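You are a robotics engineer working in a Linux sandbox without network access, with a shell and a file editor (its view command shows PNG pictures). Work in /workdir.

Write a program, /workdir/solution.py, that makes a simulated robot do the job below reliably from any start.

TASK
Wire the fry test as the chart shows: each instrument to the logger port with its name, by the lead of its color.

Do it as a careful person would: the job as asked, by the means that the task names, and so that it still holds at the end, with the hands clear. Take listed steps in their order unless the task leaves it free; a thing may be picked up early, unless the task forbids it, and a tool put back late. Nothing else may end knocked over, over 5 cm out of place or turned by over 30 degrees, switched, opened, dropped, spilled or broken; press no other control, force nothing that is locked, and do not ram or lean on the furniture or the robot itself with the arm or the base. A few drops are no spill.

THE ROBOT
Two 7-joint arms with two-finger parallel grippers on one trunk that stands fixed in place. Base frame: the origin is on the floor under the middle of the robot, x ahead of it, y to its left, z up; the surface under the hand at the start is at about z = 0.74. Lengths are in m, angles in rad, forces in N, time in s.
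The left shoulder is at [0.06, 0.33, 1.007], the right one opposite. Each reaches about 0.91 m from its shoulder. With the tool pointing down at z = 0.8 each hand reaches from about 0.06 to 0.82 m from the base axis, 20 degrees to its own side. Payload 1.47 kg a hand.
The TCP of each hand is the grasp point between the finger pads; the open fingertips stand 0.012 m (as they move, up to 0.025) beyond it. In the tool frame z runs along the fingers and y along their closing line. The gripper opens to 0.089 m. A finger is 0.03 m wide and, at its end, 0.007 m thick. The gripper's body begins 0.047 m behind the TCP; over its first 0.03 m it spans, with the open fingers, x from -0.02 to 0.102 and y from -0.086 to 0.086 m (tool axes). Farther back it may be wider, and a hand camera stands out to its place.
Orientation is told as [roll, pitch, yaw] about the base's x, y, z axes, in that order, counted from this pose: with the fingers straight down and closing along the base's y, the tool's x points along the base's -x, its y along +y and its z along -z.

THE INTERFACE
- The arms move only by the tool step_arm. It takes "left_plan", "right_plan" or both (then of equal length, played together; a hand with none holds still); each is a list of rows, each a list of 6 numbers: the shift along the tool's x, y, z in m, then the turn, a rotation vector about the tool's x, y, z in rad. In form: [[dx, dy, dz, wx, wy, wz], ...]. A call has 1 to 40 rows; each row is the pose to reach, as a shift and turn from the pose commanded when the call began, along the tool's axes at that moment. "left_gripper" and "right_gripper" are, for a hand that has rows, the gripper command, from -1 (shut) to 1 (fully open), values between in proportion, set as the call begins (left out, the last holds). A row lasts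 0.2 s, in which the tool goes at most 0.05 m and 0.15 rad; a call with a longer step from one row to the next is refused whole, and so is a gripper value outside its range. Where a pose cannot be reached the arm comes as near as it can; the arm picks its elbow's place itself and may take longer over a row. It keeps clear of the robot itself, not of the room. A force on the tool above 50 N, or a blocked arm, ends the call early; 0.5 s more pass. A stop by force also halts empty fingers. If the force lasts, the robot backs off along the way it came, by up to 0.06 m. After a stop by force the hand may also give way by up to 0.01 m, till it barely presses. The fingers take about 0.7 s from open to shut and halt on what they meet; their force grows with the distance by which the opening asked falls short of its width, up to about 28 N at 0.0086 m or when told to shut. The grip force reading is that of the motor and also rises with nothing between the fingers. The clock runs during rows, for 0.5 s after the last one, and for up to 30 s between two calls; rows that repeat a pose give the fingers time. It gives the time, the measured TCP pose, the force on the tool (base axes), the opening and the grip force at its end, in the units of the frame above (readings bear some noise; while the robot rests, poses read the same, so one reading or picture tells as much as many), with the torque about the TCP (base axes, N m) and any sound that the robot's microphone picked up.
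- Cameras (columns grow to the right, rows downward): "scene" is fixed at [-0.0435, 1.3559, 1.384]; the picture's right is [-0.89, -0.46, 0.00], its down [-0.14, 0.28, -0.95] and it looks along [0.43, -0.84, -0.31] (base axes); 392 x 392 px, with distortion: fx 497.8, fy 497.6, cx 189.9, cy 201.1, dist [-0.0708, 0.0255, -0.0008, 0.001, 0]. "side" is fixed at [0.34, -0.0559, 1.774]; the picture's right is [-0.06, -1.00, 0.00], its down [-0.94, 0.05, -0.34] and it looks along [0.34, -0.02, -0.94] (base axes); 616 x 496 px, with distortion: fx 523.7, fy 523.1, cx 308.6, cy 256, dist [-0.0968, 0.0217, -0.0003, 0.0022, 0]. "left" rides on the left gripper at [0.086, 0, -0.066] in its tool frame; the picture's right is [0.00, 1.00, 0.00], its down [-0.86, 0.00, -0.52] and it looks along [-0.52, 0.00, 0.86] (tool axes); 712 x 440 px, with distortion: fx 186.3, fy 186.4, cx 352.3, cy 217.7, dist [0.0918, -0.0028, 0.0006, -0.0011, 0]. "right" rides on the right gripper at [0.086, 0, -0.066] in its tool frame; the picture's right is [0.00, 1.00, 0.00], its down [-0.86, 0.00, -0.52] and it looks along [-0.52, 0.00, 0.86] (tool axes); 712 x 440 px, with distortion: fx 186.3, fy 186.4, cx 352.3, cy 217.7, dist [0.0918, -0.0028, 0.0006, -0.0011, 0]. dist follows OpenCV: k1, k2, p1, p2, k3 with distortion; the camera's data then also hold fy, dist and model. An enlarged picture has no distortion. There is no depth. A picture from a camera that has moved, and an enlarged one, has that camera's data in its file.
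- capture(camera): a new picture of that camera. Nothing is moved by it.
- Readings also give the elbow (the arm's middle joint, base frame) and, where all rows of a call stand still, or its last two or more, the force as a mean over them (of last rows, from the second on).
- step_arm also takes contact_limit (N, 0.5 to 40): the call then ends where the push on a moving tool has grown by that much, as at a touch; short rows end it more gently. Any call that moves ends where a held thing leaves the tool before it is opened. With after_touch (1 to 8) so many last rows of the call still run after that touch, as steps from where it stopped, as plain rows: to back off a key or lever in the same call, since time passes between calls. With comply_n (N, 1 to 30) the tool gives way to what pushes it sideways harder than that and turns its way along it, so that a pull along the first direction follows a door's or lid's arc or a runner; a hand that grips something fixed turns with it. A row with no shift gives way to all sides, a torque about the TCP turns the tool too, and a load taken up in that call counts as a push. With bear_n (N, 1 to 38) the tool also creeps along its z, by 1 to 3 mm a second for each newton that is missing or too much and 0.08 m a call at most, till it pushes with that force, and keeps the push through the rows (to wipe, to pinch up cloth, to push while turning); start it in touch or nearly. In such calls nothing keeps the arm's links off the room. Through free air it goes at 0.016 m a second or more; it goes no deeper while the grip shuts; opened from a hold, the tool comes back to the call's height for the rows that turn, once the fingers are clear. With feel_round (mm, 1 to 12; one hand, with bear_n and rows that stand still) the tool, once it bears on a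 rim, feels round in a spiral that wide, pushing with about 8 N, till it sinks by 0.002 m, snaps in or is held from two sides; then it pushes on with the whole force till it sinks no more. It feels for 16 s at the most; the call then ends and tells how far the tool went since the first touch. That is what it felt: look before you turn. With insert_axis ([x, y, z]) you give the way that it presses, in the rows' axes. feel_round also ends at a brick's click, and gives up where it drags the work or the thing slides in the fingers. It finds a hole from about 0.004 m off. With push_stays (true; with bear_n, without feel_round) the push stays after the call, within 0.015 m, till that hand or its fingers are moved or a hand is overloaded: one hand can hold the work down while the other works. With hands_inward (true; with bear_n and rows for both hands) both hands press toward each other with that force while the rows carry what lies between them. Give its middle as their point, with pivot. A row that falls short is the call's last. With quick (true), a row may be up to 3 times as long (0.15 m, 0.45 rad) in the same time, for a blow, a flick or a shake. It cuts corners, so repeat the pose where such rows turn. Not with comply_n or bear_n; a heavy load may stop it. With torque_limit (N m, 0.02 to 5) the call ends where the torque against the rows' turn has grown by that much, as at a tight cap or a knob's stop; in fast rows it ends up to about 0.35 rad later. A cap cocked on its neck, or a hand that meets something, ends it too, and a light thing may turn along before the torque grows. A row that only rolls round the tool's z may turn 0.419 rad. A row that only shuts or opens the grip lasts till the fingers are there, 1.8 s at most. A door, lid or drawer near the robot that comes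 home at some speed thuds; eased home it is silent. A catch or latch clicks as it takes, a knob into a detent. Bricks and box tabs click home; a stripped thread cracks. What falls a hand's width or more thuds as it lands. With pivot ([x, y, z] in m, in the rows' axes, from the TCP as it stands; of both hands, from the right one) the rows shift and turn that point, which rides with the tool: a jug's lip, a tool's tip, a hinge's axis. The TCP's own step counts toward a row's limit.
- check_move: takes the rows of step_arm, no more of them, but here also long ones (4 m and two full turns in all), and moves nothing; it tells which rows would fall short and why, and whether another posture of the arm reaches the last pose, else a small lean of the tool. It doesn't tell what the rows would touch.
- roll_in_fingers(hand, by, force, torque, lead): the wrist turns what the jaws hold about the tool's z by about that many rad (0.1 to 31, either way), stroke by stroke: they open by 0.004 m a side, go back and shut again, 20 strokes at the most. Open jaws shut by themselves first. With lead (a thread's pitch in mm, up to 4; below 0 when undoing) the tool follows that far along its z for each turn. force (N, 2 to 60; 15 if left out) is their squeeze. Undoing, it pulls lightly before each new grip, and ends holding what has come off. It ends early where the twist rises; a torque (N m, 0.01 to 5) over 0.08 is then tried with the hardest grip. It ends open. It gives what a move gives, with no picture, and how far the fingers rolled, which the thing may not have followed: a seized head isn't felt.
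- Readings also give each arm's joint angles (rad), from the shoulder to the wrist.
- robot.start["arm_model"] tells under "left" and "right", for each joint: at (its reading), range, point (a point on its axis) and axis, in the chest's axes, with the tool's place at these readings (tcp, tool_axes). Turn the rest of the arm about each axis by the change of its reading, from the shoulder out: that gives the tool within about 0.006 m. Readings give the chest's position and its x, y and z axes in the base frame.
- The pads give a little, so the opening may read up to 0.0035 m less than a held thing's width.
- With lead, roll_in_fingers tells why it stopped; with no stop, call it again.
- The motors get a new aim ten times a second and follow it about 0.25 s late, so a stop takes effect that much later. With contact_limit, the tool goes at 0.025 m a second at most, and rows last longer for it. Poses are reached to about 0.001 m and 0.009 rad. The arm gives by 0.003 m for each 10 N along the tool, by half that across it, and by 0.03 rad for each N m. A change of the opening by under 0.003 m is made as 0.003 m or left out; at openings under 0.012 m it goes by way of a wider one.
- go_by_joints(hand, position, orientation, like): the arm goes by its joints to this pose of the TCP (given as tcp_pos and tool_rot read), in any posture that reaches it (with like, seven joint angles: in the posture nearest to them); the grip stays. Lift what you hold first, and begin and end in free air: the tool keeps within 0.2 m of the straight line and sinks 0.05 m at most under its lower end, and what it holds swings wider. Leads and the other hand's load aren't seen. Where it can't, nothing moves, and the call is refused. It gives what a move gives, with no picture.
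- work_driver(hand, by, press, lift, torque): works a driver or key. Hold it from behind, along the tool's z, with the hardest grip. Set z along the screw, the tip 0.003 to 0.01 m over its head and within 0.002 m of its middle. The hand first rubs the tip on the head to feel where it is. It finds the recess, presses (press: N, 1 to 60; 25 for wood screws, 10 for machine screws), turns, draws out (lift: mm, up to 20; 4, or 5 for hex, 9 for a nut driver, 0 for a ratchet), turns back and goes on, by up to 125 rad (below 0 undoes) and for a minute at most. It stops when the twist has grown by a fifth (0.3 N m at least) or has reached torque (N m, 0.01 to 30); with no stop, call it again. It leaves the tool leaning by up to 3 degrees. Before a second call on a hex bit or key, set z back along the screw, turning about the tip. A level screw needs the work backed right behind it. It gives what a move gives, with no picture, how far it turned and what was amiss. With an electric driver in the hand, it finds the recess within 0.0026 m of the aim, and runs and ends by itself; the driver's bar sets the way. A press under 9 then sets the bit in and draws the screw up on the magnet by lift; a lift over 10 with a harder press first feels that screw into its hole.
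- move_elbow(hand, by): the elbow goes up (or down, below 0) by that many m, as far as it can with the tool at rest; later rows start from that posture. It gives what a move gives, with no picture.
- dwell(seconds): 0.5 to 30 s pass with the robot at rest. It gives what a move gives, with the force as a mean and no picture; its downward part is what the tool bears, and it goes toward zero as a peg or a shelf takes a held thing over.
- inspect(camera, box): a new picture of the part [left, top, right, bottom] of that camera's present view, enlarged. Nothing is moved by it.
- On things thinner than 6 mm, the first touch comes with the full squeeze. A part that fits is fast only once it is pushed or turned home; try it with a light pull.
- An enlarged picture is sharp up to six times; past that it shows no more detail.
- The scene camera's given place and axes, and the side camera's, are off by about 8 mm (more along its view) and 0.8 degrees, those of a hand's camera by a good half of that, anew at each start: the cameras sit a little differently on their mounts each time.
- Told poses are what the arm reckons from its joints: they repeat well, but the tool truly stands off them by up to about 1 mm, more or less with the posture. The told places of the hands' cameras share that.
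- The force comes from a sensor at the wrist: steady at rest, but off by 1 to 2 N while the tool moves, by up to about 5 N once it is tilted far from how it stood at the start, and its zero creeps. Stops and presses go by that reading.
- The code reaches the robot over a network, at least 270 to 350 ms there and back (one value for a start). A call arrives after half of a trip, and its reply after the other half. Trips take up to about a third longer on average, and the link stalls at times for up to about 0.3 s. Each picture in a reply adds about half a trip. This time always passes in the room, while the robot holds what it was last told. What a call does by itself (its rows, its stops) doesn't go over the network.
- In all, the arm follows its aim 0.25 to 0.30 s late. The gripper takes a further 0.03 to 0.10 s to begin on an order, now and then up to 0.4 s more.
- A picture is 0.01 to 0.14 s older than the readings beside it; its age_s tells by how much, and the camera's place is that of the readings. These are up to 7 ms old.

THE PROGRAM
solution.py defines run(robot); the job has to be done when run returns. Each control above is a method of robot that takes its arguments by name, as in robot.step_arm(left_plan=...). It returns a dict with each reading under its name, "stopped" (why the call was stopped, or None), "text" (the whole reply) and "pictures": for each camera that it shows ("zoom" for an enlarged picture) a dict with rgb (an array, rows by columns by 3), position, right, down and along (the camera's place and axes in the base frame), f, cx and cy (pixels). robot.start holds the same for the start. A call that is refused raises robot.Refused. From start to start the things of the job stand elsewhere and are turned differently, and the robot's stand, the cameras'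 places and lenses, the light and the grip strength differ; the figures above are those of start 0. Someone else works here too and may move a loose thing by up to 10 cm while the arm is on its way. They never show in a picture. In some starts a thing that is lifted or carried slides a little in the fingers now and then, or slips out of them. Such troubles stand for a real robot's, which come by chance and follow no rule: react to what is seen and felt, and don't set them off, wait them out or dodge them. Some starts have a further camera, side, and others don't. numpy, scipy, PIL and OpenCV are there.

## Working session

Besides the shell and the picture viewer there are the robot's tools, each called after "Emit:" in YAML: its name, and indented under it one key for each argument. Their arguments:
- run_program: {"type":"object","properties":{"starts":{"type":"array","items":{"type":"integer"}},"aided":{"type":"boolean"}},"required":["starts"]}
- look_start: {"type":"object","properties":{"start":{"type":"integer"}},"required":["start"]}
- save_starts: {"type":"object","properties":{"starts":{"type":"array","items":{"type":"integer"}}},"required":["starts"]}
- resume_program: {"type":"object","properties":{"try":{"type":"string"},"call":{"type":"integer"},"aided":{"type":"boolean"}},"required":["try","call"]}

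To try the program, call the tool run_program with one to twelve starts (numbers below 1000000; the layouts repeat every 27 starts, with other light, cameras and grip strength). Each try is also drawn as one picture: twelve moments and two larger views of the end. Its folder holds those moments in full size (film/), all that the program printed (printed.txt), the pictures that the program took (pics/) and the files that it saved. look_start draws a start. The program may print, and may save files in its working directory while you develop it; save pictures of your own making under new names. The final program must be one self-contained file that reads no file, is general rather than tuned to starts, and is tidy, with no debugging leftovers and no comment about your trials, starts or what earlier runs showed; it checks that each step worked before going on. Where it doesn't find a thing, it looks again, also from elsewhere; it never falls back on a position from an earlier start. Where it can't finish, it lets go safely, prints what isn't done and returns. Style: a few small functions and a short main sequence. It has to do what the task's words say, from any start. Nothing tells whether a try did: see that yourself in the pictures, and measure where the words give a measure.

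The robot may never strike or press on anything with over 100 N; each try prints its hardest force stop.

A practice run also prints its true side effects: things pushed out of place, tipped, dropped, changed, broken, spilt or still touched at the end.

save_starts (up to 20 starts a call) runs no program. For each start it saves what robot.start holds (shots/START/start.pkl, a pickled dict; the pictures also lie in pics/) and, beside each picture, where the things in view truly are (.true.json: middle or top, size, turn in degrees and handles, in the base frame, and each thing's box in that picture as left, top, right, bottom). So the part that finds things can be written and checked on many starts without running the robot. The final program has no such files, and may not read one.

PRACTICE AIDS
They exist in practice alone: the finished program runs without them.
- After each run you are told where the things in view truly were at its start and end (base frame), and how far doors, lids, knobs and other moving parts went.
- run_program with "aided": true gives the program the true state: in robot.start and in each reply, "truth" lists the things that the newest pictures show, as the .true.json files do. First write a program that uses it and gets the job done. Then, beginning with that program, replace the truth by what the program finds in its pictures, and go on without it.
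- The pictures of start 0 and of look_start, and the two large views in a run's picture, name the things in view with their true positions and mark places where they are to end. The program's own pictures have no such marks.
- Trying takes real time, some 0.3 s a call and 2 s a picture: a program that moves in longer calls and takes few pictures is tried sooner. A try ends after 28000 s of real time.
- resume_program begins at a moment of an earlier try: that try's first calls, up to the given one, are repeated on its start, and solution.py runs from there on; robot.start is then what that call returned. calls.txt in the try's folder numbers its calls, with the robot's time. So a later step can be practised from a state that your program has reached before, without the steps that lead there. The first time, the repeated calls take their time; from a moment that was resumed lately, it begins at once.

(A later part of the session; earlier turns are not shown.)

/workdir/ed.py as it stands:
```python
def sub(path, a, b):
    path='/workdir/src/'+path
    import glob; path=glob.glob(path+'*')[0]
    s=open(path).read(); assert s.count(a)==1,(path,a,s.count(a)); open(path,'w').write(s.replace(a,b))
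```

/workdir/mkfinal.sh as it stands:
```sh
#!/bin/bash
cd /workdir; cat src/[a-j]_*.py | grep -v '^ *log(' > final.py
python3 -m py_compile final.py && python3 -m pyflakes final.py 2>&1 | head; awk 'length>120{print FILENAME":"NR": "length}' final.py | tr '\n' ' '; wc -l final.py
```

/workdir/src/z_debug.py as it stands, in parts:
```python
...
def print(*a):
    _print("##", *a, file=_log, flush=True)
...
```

Emit:
run_program:
  starts: [270000,270004,270008,270009,270012,270018,31415,161803,424242,577215,693147,866025]

```text
start 270000: the program ran to its end; ended at 925 s after 511 calls; force stops 0; side effects: none; picture: runs/025_start270000/film.png
truly, at the start (base frame, m): yellow lead middle [0.542, 0.11, 0.744]; yellow plug middle [0.665, 0.235, 0.747], turned -106.0 degrees; yellow plug middle [0.577, -0.062, 0.747], turned -106.0 degrees; red lead middle [0.596, 0.222, 0.743]; red plug middle [0.682, 0.309, 0.746], turned -109.0 degrees; red plug middle [0.612, 0.101, 0.746], turned -109.0 degrees; green lead middle [0.588, -0.235, 0.743]; green plug middle [0.651, -0.125, 0.746], turned -95.0 degrees; green plug middle [0.631, -0.354, 0.746], turned -95.0 degrees; white lead middle [0.566, -0.24, 0.743]; white plug middle [0.65, -0.081, 0.745], turned -92.0 degrees; white plug middle [0.641, -0.403, 0.745], turned -92.0 degrees; blue lead middle [0.506, -0.214, 0.741]; blue plug middle [0.652, -0.031, 0.745], turned -102.0 degrees; blue plug middle [0.568, -0.441, 0.745], turned -102.0 degrees
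truly, at the end (base frame, m): yellow lead middle [0.588, 0.134, 0.756]; yellow plug middle [0.703, 0.22, 0.776], turned -90.0 degrees; yellow plug middle [0.703, 0.054, 0.776], turned -90.0 degrees; red lead middle [0.621, 0.071, 0.764]; red plug middle [0.703, 0.135, 0.776], turned -91.0 degrees; red plug middle [0.703, 0.012, 0.776], turned -89.0 degrees; green lead middle [0.624, -0.111, 0.767]; green plug middle [0.703, -0.03, 0.776], turned -90.0 degrees; green plug middle [0.703, -0.195, 0.776], turned -90.0 degrees; white lead middle [0.591, -0.177, 0.757]; white plug middle [0.7, -0.072, 0.776], turned -90.0 degrees; white plug middle [0.7, -0.285, 0.776], turned -90.0 degrees; blue lead middle [0.556, -0.239, 0.753]; blue plug middle [0.7, -0.114, 0.776], turned -90.0 degrees; blue plug middle [0.7, -0.375, 0.776], turned -90.0 degrees
yellow lead: something is in the fingers' way

start 270004: the program ran to its end; ended at 860 s after 483 calls; force stops 0; side effects: none; picture: runs/025_start270004/film.png
truly, at the start (base frame, m): yellow lead middle [0.581, 0.27, 0.745]; yellow plug middle [0.705, 0.415, 0.746], turned -105.0 degrees; yellow plug middle [0.626, 0.115, 0.746], turned -105.0 degrees; red lead middle [0.556, 0.277, 0.743]; red plug middle [0.617, 0.383, 0.746], turned -94.0 degrees; red plug middle [0.602, 0.164, 0.746], turned -94.0 degrees; green lead middle [0.561, -0.157, 0.743]; green plug middle [0.61, -0.04, 0.746], turned -88.0 degrees; green plug middle [0.62, -0.27, 0.746], turned -88.0 degrees; white lead middle [0.524, -0.149, 0.744]; white plug middle [0.633, 0.004, 0.745], turned -93.0 degrees; white plug middle [0.568, -0.311, 0.746], turned -94.0 degrees; blue lead middle [0.525, -0.167, 0.743];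 blue plug middle [0.607, 0.05, 0.745], turned -83.0 degrees; blue plug middle [0.654, -0.365, 0.745], turned -84.0 degrees
truly, at the end (base frame, m): yellow lead middle [0.601, 0.196, 0.758]; yellow plug middle [0.703, 0.32, 0.776], turned -90.0 degrees; yellow plug middle [0.703, 0.154, 0.776], turned -90.0 degrees; red lead middle [0.641, 0.195, 0.764]; red plug middle [0.703, 0.235, 0.776], turned -90.0 degrees; red plug middle [0.703, 0.112, 0.776], turned -90.0 degrees; green lead middle [0.624, -0.011, 0.766]; green plug middle [0.703, 0.07, 0.776], turned -91.0 degrees; green plug middle [0.703, -0.095, 0.776], turned -90.0 degrees; white lead middle [0.592, -0.084, 0.757]; white plug middle [0.7, 0.028, 0.776], turned -90.0 degrees; white plug middle [0.7, -0.185, 0.776], turned -90.0 degrees; blue lead middle [0.556, -0.154, 0.753]; blue plug middle [0.7, -0.014, 0.776], turned -90.0 degrees; blue plug middle [0.7, -0.275, 0.776], turned -90.0 degrees

start 270008: the program ran to its end; ended at 948 s after 511 calls; force stops 0; side effects: none; picture: runs/025_start270008/film.png
truly, at the start (base frame, m): yellow lead middle [0.568, 0.328, 0.743]; yellow plug middle [0.661, 0.477, 0.746], turned -94.0 degrees; yellow plug middle [0.64, 0.167, 0.746], turned -94.0 degrees; red lead middle [0.523, 0.262, 0.744]; red plug middle [0.616, 0.341, 0.747], turned -113.0 degrees; red plug middle [0.529, 0.14, 0.746], turned -113.0 degrees; green lead middle [0.607, -0.106, 0.743]; green plug middle [0.651, 0.013, 0.746], turned -85.0 degrees; green plug middle [0.67, -0.216, 0.746], turned -85.0 degrees; white lead middle [0.55, -0.116, 0.743]; white plug middle [0.592, 0.058, 0.746], turned -77.0 degrees; white plug middle [0.663, -0.256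, 0.745], turned -77.0 degrees; blue lead middle [0.565, -0.11, 0.744]; blue plug middle [0.674, 0.054, 0.745], turned -91.0 degrees; blue plug middle [0.666, -0.364, 0.745], turned -91.0 degrees
truly, at the end (base frame, m): yellow lead middle [0.589, 0.283, 0.757]; yellow plug middle [0.703, 0.37, 0.776], turned -90.0 degrees; yellow plug middle [0.703, 0.204, 0.776], turned -90.0 degrees; red lead middle [0.621, 0.221, 0.764]; red plug middle [0.703, 0.285, 0.776], turned -90.0 degrees; red plug middle [0.703, 0.162, 0.776], turned -89.0 degrees; green lead middle [0.624, 0.04, 0.768]; green plug middle [0.703, 0.12, 0.776], turned -90.0 degrees; green plug middle [0.703, -0.045, 0.776], turned -90.0 degrees; white lead middle [0.589, -0.029, 0.757]; white plug middle [0.7, 0.078, 0.776], turned -90.0 degrees; white plug middle [0.7, -0.135, 0.776], turned -89.0 degrees; blue lead middle [0.566, -0.069, 0.755]; blue plug middle [0.7, 0.036, 0.776], turned -90.0 degrees; blue plug middle [0.7, -0.225, 0.776], turned -90.0 degrees

start 270009: the program ran to its end; ended at 976 s after 519 calls; force stops 0; side effects: none; picture: runs/025_start270009/film.png
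truly, at the start (base frame, m): yellow lead middle [0.573, 0.244, 0.744]; yellow plug middle [0.689, 0.373, 0.746], turned -104.0 degrees; yellow plug middle [0.619, 0.072, 0.746], turned -107.0 degrees; red lead middle [0.577, 0.216, 0.743]; red plug middle [0.602, 0.332, 0.747], turned -80.0 degrees; red plug middle [0.655, 0.119, 0.746], turned -79.0 degrees; green lead middle [0.616, -0.206, 0.743]; green plug middle [0.667, -0.09, 0.746], turned -88.0 degrees; green plug middle [0.673, -0.32, 0.746], turned -88.0 degrees; white lead middle [0.51, -0.212, 0.743]; white plug middle [0.579, -0.047, 0.746], turned -86.0 degrees; white plug middle [0.599, -0.368, 0.746], turned -86.0 degrees; blue lead middle [0.565, -0.211, 0.743]; blue plug middle [0.676, -0.004, 0.745], turned -91.0 degrees; blue plug middle [0.668, -0.422, 0.745], turned -91.0 degrees
truly, at the end (base frame, m): yellow lead middle [0.604, 0.218, 0.757]; yellow plug middle [0.703, 0.27, 0.776], turned -91.0 degrees; yellow plug middle [0.703, 0.104, 0.776], turned -90.0 degrees; red lead middle [0.628, 0.14, 0.762]; red plug middle [0.703, 0.185, 0.777], turned -90.0 degrees; red plug middle [0.703, 0.062, 0.776], turned -89.0 degrees; green lead middle [0.624, -0.061, 0.766]; green plug middle [0.703, 0.02, 0.776], turned -90.0 degrees; green plug middle [0.703, -0.145, 0.776], turned -90.0 degrees; white lead middle [0.592, -0.132, 0.756]; white plug middle [0.7, -0.022, 0.776], turned -90.0 degrees; white plug middle [0.7, -0.235, 0.776], turned -90.0 degrees; blue lead middle [0.557, -0.196, 0.753]; blue plug middle [0.7, -0.064, 0.776], turned -90.0 degrees; blue plug middle [0.7, -0.325, 0.776], turned -90.0 degrees

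start 270012: the program ran to its end; ended at 966 s after 530 calls; force stops 0; side effects: none; picture: runs/025_start270012/film.png
truly, at the start (base frame, m): yellow lead middle [0.608, 0.235, 0.743]; yellow plug middle [0.739, 0.351, 0.746], turned -111.0 degrees; yellow plug middle [0.625, 0.064, 0.746], turned -110.0 degrees; red lead middle [0.597, 0.211, 0.744]; red plug middle [0.652, 0.318, 0.747], turned -95.0 degrees; red plug middle [0.646, 0.092, 0.746], turned -101.0 degrees; green lead middle [0.587, -0.2, 0.743]; green plug middle [0.617, -0.076, 0.746], turned -78.0 degrees; green plug middle [0.663, -0.302, 0.746], turned -78.0 degrees; white lead middle [0.558, -0.2, 0.743]; white plug middle [0.638, -0.039, 0.745], turned -90.0 degrees; white plug middle [0.638, -0.361, 0.745], turned -90.0 degrees; blue lead middle [0.476, -0.175, 0.726]; blue plug middle [0.626, 0.003, 0.745], turned -103.0 degrees; blue plug middle [0.531, -0.404, 0.746], turned -105.0 degrees
truly, at the end (base frame, m): yellow lead middle [0.589, 0.184, 0.757]; yellow plug middle [0.703, 0.27, 0.776], turned -90.0 degrees; yellow plug middle [0.703, 0.104, 0.776], turned -90.0 degrees; red lead middle [0.627, 0.14, 0.765]; red plug middle [0.703, 0.185, 0.776], turned -90.0 degrees; red plug middle [0.703, 0.062, 0.776], turned -89.0 degrees; green lead middle [0.624, -0.061, 0.766]; green plug middle [0.703, 0.02, 0.776], turned -91.0 degrees; green plug middle [0.703, -0.145, 0.776], turned -90.0 degrees; white lead middle [0.591, -0.128, 0.756]; white plug middle [0.7, -0.022, 0.776], turned -90.0 degrees; white plug middle [0.7, -0.235, 0.776], turned -90.0 degrees; blue lead middle [0.555, -0.19, 0.753]; blue plug middle [0.7, -0.064, 0.776], turned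 -90.0 degrees; blue plug middle [0.7, -0.325, 0.776], turned -90.0 degrees

start 270018: the program ran to its end; ended at 839 s after 468 calls; force stops 0; side effects: none; picture: runs/025_start270018/film.png
truly, at the start (base frame, m): yellow lead middle [0.579, 0.208, 0.743]; yellow plug middle [0.675, 0.36, 0.746], turned -88.0 degrees; yellow plug middle [0.657, 0.05, 0.746], turned -93.0 degrees; red lead middle [0.569, 0.167, 0.744]; red plug middle [0.664, 0.238, 0.746], turned -120.0 degrees; red plug middle [0.575, 0.046, 0.746], turned -112.0 degrees; green lead middle [0.609, -0.196, 0.743]; green plug middle [0.654, -0.078, 0.746], turned -85.0 degrees; green plug middle [0.672, -0.307, 0.746], turned -85.0 degrees; white lead middle [0.537, -0.211, 0.743]; white plug middle [0.59, -0.04, 0.746], turned -80.0 degrees; white plug middle [0.642, -0.356, 0.745], turned -80.0 degrees; blue lead middle [0.542, -0.229, 0.743]; blue plug middle [0.664, -0.013, 0.745], turned -88.0 degrees; blue plug middle [0.637, -0.43, 0.745], turned -90.0 degrees
truly, at the end (base frame, m): yellow lead middle [0.589, 0.183, 0.756]; yellow plug middle [0.703, 0.27, 0.776], turned -90.0 degrees; yellow plug middle [0.703, 0.104, 0.776], turned -90.0 degrees; red lead middle [0.621, 0.121, 0.764]; red plug middle [0.703, 0.185, 0.776], turned -90.0 degrees; red plug middle [0.703, 0.062, 0.776], turned -89.0 degrees; green lead middle [0.624, -0.061, 0.766]; green plug middle [0.703, 0.02, 0.776], turned -91.0 degrees; green plug middle [0.703, -0.145, 0.776], turned -90.0 degrees; white lead middle [0.595, -0.142, 0.755]; white plug middle [0.7, -0.022, 0.776], turned -90.0 degrees; white plug middle [0.7, -0.235, 0.776], turned -89.0 degrees; blue lead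 middle [0.57, -0.206, 0.754]; blue plug middle [0.7, -0.064, 0.776], turned -91.0 degrees; blue plug middle [0.7, -0.325, 0.776], turned -90.0 degrees

start 31415: the program ran to its end; ended at 814 s after 455 calls; force stops 0; side effects: none; picture: runs/025_start31415/film.png
truly, at the start (base frame, m): yellow lead middle [0.54, 0.262, 0.743]; yellow plug middle [0.594, 0.429, 0.746], turned -80.0 degrees; yellow plug middle [0.648, 0.123, 0.746], turned -80.0 degrees; red lead middle [0.616, 0.314, 0.743]; red plug middle [0.667, 0.426, 0.746], turned -88.0 degrees; red plug middle [0.673, 0.206, 0.746], turned -88.0 degrees; green lead middle [0.59, -0.156, 0.743]; green plug middle [0.651, -0.044, 0.746], turned -94.0 degrees; green plug middle [0.637, -0.274, 0.746], turned -94.0 degrees; white lead middle [0.555, -0.149, 0.743]; white plug middle [0.636, 0.011, 0.745], turned -91.0 degrees; white plug middle [0.632, -0.311, 0.745], turned -91.0 degrees; blue lead middle [0.501, -0.146, 0.742]; blue plug middle [0.591, 0.071, 0.745], turned -85.0 degrees; blue plug middle [0.625, -0.346, 0.745], turned -85.0 degrees
truly, at the end (base frame, m): yellow lead middle [0.589, 0.236, 0.756]; yellow plug middle [0.703, 0.32, 0.776], turned -90.0 degrees; yellow plug middle [0.703, 0.154, 0.776], turned -90.0 degrees; red lead middle [0.621, 0.171, 0.764]; red plug middle [0.703, 0.235, 0.776], turned -91.0 degrees; red plug middle [0.703, 0.112, 0.776], turned -89.0 degrees; green lead middle [0.624, -0.011, 0.766]; green plug middle [0.703, 0.07, 0.776], turned -91.0 degrees; green plug middle [0.703, -0.095, 0.776], turned -89.0 degrees; white lead middle [0.591, -0.079, 0.757]; white plug middle [0.7, 0.028, 0.776], turned -90.0 degrees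; white plug middle [0.7, -0.185, 0.776], turned -90.0 degrees; blue lead middle [0.556, -0.15, 0.753]; blue plug middle [0.7, -0.014, 0.776], turned -90.0 degrees; blue plug middle [0.7, -0.275, 0.776], turned -90.0 degrees

start 161803: the program ran to its end; ended at 809 s after 468 calls; force stops 0; side effects: none; picture: runs/025_start161803/film.png
truly, at the start (base frame, m): yellow lead middle [0.522, 0.177, 0.743]; yellow plug middle [0.552, 0.35, 0.746], turned -72.0 degrees; yellow plug middle [0.648, 0.055, 0.746], turned -72.0 degrees; red lead middle [0.638, 0.282, 0.743]; red plug middle [0.716, 0.376, 0.746], turned -104.0 degrees; red plug middle [0.664, 0.162, 0.746], turned -104.0 degrees; green lead middle [0.59, -0.2, 0.743]; green plug middle [0.628, -0.079, 0.746], turned -82.0 degrees; green plug middle [0.659, -0.307, 0.746], turned -82.0 degrees; white lead middle [0.532, -0.187, 0.743]; white plug middle [0.608, -0.025, 0.745], turned -89.0 degrees; white plug middle [0.615, -0.347, 0.745], turned -89.0 degrees; blue lead middle [0.488, -0.209, 0.735]; blue plug middle [0.554, 0.016, 0.745], turned -79.0 degrees; blue plug middle [0.633, -0.394, 0.745], turned -79.0 degrees
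truly, at the end (base frame, m): yellow lead middle [0.589, 0.185, 0.757]; yellow plug middle [0.703, 0.27, 0.776], turned -90.0 degrees; yellow plug middle [0.703, 0.104, 0.776], turned -90.0 degrees; red lead middle [0.621, 0.121, 0.764]; red plug middle [0.703, 0.185, 0.776], turned -90.0 degrees; red plug middle [0.703, 0.062, 0.776], turned -89.0 degrees; green lead middle [0.624, -0.061, 0.766]; green plug middle [0.703, 0.02, 0.776], turned -91.0 degrees; green plug middle [0.703, -0.145, 0.776], turned -90.0 degrees; white lead middle [0.591, -0.131, 0.757]; white plug middle [0.7, -0.022, 0.776], turned -91.0 degrees; white plug middle [0.7, -0.235, 0.776], turned -90.0 degrees; blue lead middle [0.557, -0.201, 0.753]; blue plug middle [0.7, -0.064, 0.776], turned -90.0 degrees; blue plug middle [0.7, -0.325, 0.776], turned -90.0 degrees

start 424242: the program ran to its end; ended at 809 s after 460 calls; force stops 0; side effects: none; picture: runs/025_start424242/film.png
truly, at the start (base frame, m): yellow lead middle [0.579, 0.208, 0.743]; yellow plug middle [0.675, 0.36, 0.746], turned -88.0 degrees; yellow plug middle [0.657, 0.05, 0.746], turned -93.0 degrees; red lead middle [0.569, 0.167, 0.744]; red plug middle [0.664, 0.238, 0.746], turned -120.0 degrees; red plug middle [0.575, 0.046, 0.746], turned -112.0 degrees; green lead middle [0.609, -0.196, 0.743]; green plug middle [0.654, -0.078, 0.746], turned -85.0 degrees; green plug middle [0.672, -0.307, 0.746], turned -85.0 degrees; white lead middle [0.537, -0.211, 0.743]; white plug middle [0.59, -0.04, 0.746], turned -80.0 degrees; white plug middle [0.642, -0.356, 0.745], turned -80.0 degrees; blue lead middle [0.542, -0.229, 0.743]; blue plug middle [0.664, -0.013, 0.745], turned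 -88.0 degrees; blue plug middle [0.637, -0.43, 0.745], turned -90.0 degrees
truly, at the end (base frame, m): yellow lead middle [0.589, 0.183, 0.757]; yellow plug middle [0.703, 0.27, 0.776], turned -90.0 degrees; yellow plug middle [0.703, 0.104, 0.776], turned -90.0 degrees; red lead middle [0.621, 0.122, 0.764]; red plug middle [0.703, 0.185, 0.776], turned -90.0 degrees; red plug middle [0.703, 0.062, 0.776], turned -90.0 degrees; green lead middle [0.624, -0.061, 0.767]; green plug middle [0.703, 0.02, 0.776], turned -90.0 degrees; green plug middle [0.703, -0.145, 0.776], turned -90.0 degrees; white lead middle [0.595, -0.142, 0.755]; white plug middle [0.7, -0.022, 0.776], turned -90.0 degrees; white plug middle [0.7, -0.235, 0.776], turned -90.0 degrees; blue lead middle [0.57, -0.207, 0.753]; blue plug middle [0.7, -0.064, 0.776], turned -91.0 degrees; blue plug middle [0.7, -0.325, 0.776], turned -90.0 degrees

start 577215: the program ran to its end; ended at 907 s after 515 calls; force stops 0; side effects: none; picture: runs/025_start577215/film.png
truly, at the start (base frame, m): yellow lead middle [0.573, 0.244, 0.744]; yellow plug middle [0.689, 0.373, 0.746], turned -104.0 degrees; yellow plug middle [0.619, 0.072, 0.746], turned -107.0 degrees; red lead middle [0.577, 0.216, 0.743]; red plug middle [0.602, 0.332, 0.747], turned -80.0 degrees; red plug middle [0.655, 0.119, 0.746], turned -79.0 degrees; green lead middle [0.616, -0.206, 0.743]; green plug middle [0.667, -0.09, 0.746], turned -88.0 degrees; green plug middle [0.673, -0.32, 0.746], turned -88.0 degrees; white lead middle [0.51, -0.212, 0.743]; white plug middle [0.579, -0.047, 0.746], turned -86.0 degrees; white plug middle [0.599, -0.368, 0.746], turned -86.0 degrees; blue lead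 middle [0.565, -0.211, 0.743]; blue plug middle [0.676, -0.004, 0.745], turned -91.0 degrees; blue plug middle [0.668, -0.422, 0.745], turned -91.0 degrees
truly, at the end (base frame, m): yellow lead middle [0.604, 0.218, 0.757]; yellow plug middle [0.703, 0.27, 0.776], turned -90.0 degrees; yellow plug middle [0.703, 0.104, 0.776], turned -90.0 degrees; red lead middle [0.628, 0.14, 0.762]; red plug middle [0.702, 0.185, 0.776], turned -91.0 degrees; red plug middle [0.703, 0.062, 0.776], turned -90.0 degrees; green lead middle [0.624, -0.061, 0.766]; green plug middle [0.703, 0.02, 0.776], turned -91.0 degrees; green plug middle [0.703, -0.145, 0.776], turned -90.0 degrees; white lead middle [0.592, -0.132, 0.756]; white plug middle [0.7, -0.022, 0.776], turned -90.0 degrees; white plug middle [0.7, -0.235, 0.776], turned -90.0 degrees; blue lead middle [0.558, -0.196, 0.753]; blue plug middle [0.7, -0.064, 0.776], turned -90.0 degrees; blue plug middle [0.7, -0.325, 0.776], turned -90.0 degrees

start 693147: the program ran to its end; ended at 945 s after 509 calls; force stops 0; side effects: none; picture: runs/025_start693147/film.png
truly, at the start (base frame, m): yellow lead middle [0.516, 0.172, 0.743]; yellow plug middle [0.585, 0.333, 0.746], turned -85.0 degrees; yellow plug middle [0.61, 0.024, 0.746], turned -85.0 degrees; red lead middle [0.609, 0.207, 0.743]; red plug middle [0.687, 0.302, 0.746], turned -103.0 degrees; red plug middle [0.637, 0.088, 0.746], turned -103.0 degrees; green lead middle [0.549, -0.185, 0.745]; green plug middle [0.576, -0.062, 0.747], turned -79.0 degrees; green plug middle [0.628, -0.285, 0.747], turned -77.0 degrees; white lead middle [0.588, -0.26, 0.743]; white plug middle [0.671, -0.101, 0.745], turned -91.0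 degrees; white plug middle [0.664, -0.423, 0.745], turned -91.0 degrees; blue lead middle [0.532, -0.241, 0.743]; blue plug middle [0.665, -0.048, 0.745], turned -96.0 degrees; blue plug middle [0.62, -0.463, 0.745], turned -96.0 degrees
truly, at the end (base frame, m): yellow lead middle [0.589, 0.135, 0.756]; yellow plug middle [0.703, 0.22, 0.776], turned -90.0 degrees; yellow plug middle [0.703, 0.054, 0.776], turned -90.0 degrees; red lead middle [0.621, 0.071, 0.764]; red plug middle [0.703, 0.135, 0.776], turned -91.0 degrees; red plug middle [0.703, 0.012, 0.776], turned -89.0 degrees; green lead middle [0.625, -0.11, 0.763]; green plug middle [0.703, -0.03, 0.776], turned -91.0 degrees; green plug middle [0.703, -0.195, 0.776], turned -90.0 degrees; white lead middle [0.591, -0.18, 0.756]; white plug middle [0.7, -0.072, 0.776], turned -90.0 degrees; white plug middle [0.7, -0.285, 0.776], turned -90.0 degrees; blue lead middle [0.556, -0.25, 0.753]; blue plug middle [0.7, -0.114, 0.776], turned -90.0 degrees; blue plug middle [0.7, -0.375, 0.776], turned -90.0 degrees

start 866025: the program ran to its end; ended at 884 s after 498 calls; force stops 0; side effects: none; picture: runs/025_start866025/film.png
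truly, at the start (base frame, m): yellow lead middle [0.542, 0.11, 0.744]; yellow plug middle [0.665, 0.235, 0.747], turned -106.0 degrees; yellow plug middle [0.577, -0.062, 0.747], turned -106.0 degrees; red lead middle [0.596, 0.222, 0.743]; red plug middle [0.682, 0.309, 0.746], turned -109.0 degrees; red plug middle [0.612, 0.101, 0.746], turned -109.0 degrees; green lead middle [0.588, -0.235, 0.743]; green plug middle [0.651, -0.125, 0.746], turned -95.0 degrees; green plug middle [0.631, -0.354, 0.746], turned -95.0 degrees; white lead middle [0.566, -0.24, 0.743]; white plug middle [0.65, -0.081, 0.745], turned -92.0 degrees; white plug middle [0.641, -0.403, 0.745], turned -92.0 degrees; blue lead middle [0.506, -0.214, 0.741]; blue plug middle [0.652, -0.031, 0.745], turned -102.0 degrees; blue plug middle [0.568, -0.441, 0.745], turned -102.0 degrees
truly, at the end (base frame, m): yellow lead middle [0.589, 0.135, 0.756]; yellow plug middle [0.703, 0.22, 0.776], turned -90.0 degrees; yellow plug middle [0.703, 0.054, 0.776], turned -90.0 degrees; red lead middle [0.621, 0.071, 0.764]; red plug middle [0.703, 0.135, 0.776], turned -90.0 degrees; red plug middle [0.703, 0.012, 0.776], turned -89.0 degrees; green lead middle [0.624, -0.111, 0.768]; green plug middle [0.703, -0.03, 0.776], turned -91.0 degrees; green plug middle [0.703, -0.195, 0.776], turned -90.0 degrees; white lead middle [0.591, -0.177, 0.758]; white plug middle [0.7, -0.072, 0.776], turned -90.0 degrees; white plug middle [0.7, -0.285, 0.777], turned -89.0 degrees; blue lead middle [0.556, -0.239, 0.753]; blue plug middle [0.7, -0.114, 0.776], turned -90.0 degrees; blue plug middle [0.7, -0.375, 0.776], turned -90.0 degrees
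```

```bash
cd /workdir; for d in runs/025_*; do echo "$d: $(cat $d/printed.txt | tr '\n' ';')"; done; md5sum solution.py; grep -n -B14 "fingers' way" runs/024_start10800/log.txt | grep "DO\|down\|inspect\|contact_limit" | cut -c1-230; grep -i -c "thud" runs/025_*/calls.txt | tr '\n' ' '
```

```text
runs/025_start161803: 
runs/025_start270000: yellow lead: something is in the fingers' way;
runs/025_start270004: 
runs/025_start270008: 
runs/025_start270009: 
runs/025_start270012: 
runs/025_start270018: 
runs/025_start31415: 
runs/025_start424242: 
runs/025_start577215: 
runs/025_start693147: 
runs/025_start866025: 
379e196ee2b150bd8ca6557c914640be  solution.py
437--- DO yellow [0.6652 0.2457 0.7463] park [0.6152 0.3649 0.747 ] 0.0 left
439-328 None inspect camera=left {'4.08 times; it has an f, cx and cy of its own': ''}
442-330 None inspect camera=left {'4.08 times; it has an f, cx and cy of its own': ''}
445-332 625.8 step_arm left_plan=15 contact_limit=5 [0.6601, 0.2511, 0.822] [0.005, -0.283, -0.737] [0.1, -0.2, 0.4] 0.0224 {'left hand out of reach, approached as far as the arm can': 'row 4 (row 4: joint 7 at its end (1 is at th
446--- down [-16.9   1.  -48.7  -0.6   1.5  -0.9] [ 0.1 -0.2  0.4]
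runs/025_start161803/calls.txt:0 runs/025_start270000/calls.txt:0 runs/025_start270004/calls.txt:0 runs/025_start270008/calls.txt:0 runs/025_start270009/calls.txt:0 runs/025_start270012/calls.txt:0 runs/025_start270018/calls.txt:0 runs/025_start31415/calls.txt:0 runs/025_start424242/calls.txt:0 runs/025_start577215/calls.txt:0 runs/025_start693147/calls.txt:0 runs/025_start866025/calls.txt:0 
```

View /workdir/runs/025_start270000/film.png

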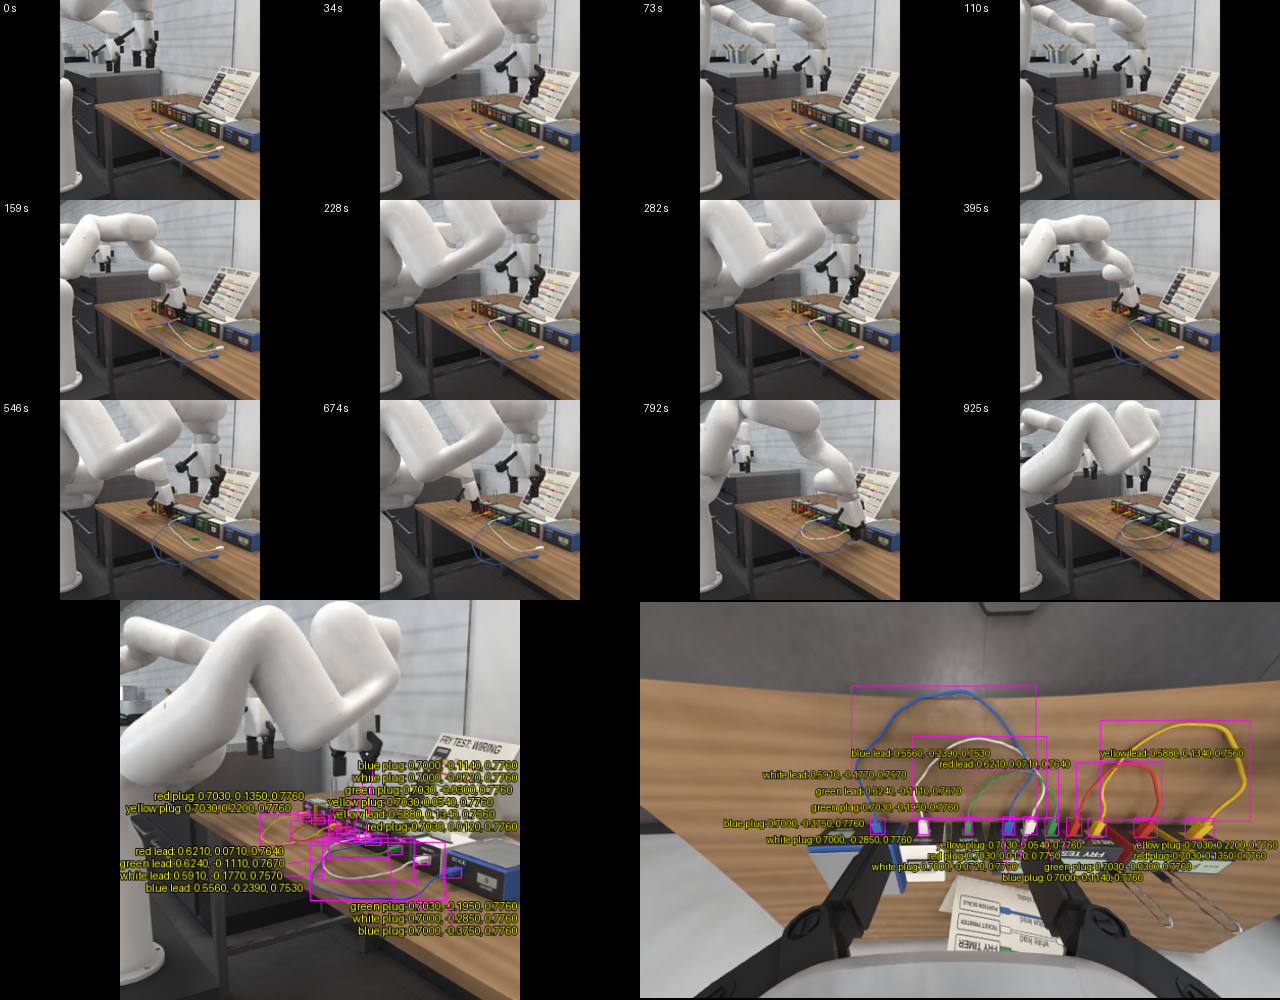

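```bash
cd /workdir; head -c 600 runs/025_start270000/calls.txt; echo; grep -n -i "reach\|stopp" runs/025_start270000/calls.txt | cut -c1-260 | head -8; ls runs/025_start270000; grep -h "out of reach" runs/02[1-4]_*/log.txt | wc -l; for f in runs/02[1-4]_*/log.txt; do grep -H -B8 "fingers' way" $f | grep "contact_limit=5" | sed 's/step_arm.*\] [0-9.]* //' | cut -c1-190; done
```

```text
1 2.1 s go_by_joints
2 4.4 s go_by_joints
3 4.8 s inspect
4 5.3 s inspect
5 5.8 s inspect
6 6.3 s inspect
7 8.5 s step_arm
8 9.7 s step_arm
9 10.1 s inspect
10 10.6 s inspect
11 11.1 s inspect
12 11.6 s inspect
13 16.1 s step_arm
14 18.0 s step_arm
15 18.3 s inspect
16 20.2 s step_arm
17 20.5 s inspect
18 22.8 s step_arm
19 23.1 s inspect
20 25.7 s step_arm
21 26.0 s inspect
22 28.2 s step_arm
23 28.6 s inspect
24 30.9 s step_arm
25 31.2 s inspect
26 33.6 s step_arm
27 36.3 s step_arm
28 39.0 s step_arm
29 39.4 s inspect
30 41.3 s step_arm
31 41.6 s inspect
32 43.6 s step_arm
33 43.9 s inspect
calls.txt
film
film.png
pics
printed.txt
solution.py
12
runs/021_start5400/log.txt-288 542.6 {'left hand out of reach, approached as far as the arm can': 'row 9 (row 9: joint 7 at its end (1 is at the shoulder); short by 0.005 m and 0.0 rad)'}
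runs/024_start10800/log.txt-332 625.8 {'left hand out of reach, approached as far as the arm can': 'row 4 (row 4: joint 7 at its end (1 is at the shoulder); short by 0.005 m and 0.017 rad)'}
runs/024_start10818/log.txt-423 745.1 {'left hand out of reach, approached as far as the arm can': 'row 8 (row 8: joint 7 at its end (1 is at the shoulder); short by 0.005 m and 0.017 rad)'}
```

```bash
cd /workdir; python3 - <<'EOF'
from ed import sub
sub('g_','''"something is in the fingers' way"''','''"the hand doesn't get down to the plug"''')
sub('h_','''"something is in front of the socket"''','''"the plug doesn't get up to the socket"''')
EOF
cp solution.py old/final1.py; bash mkfinal.sh 2>/dev/null | tail -1; diff final.py solution.py; cp final.py solution.py; python3 -c "import solution; print('ok')"; python3 -c "print([s%27 for s in (540001,540002,540003,540005,540006,540007,540010,540011,540013,540021,540023,540026)])"
```

```text
1122 final.py
706c706
<         raise Setback("the hand doesn't get down to the plug")
---
>         raise Setback("something is in the fingers' way")
821c821
<             raise Setback("the plug doesn't get up to the socket")
---
>             raise Setback("something is in front of the socket")
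ok
[1, 2, 3, 5, 6, 7, 10, 11, 13, 21, 23, 26]
```

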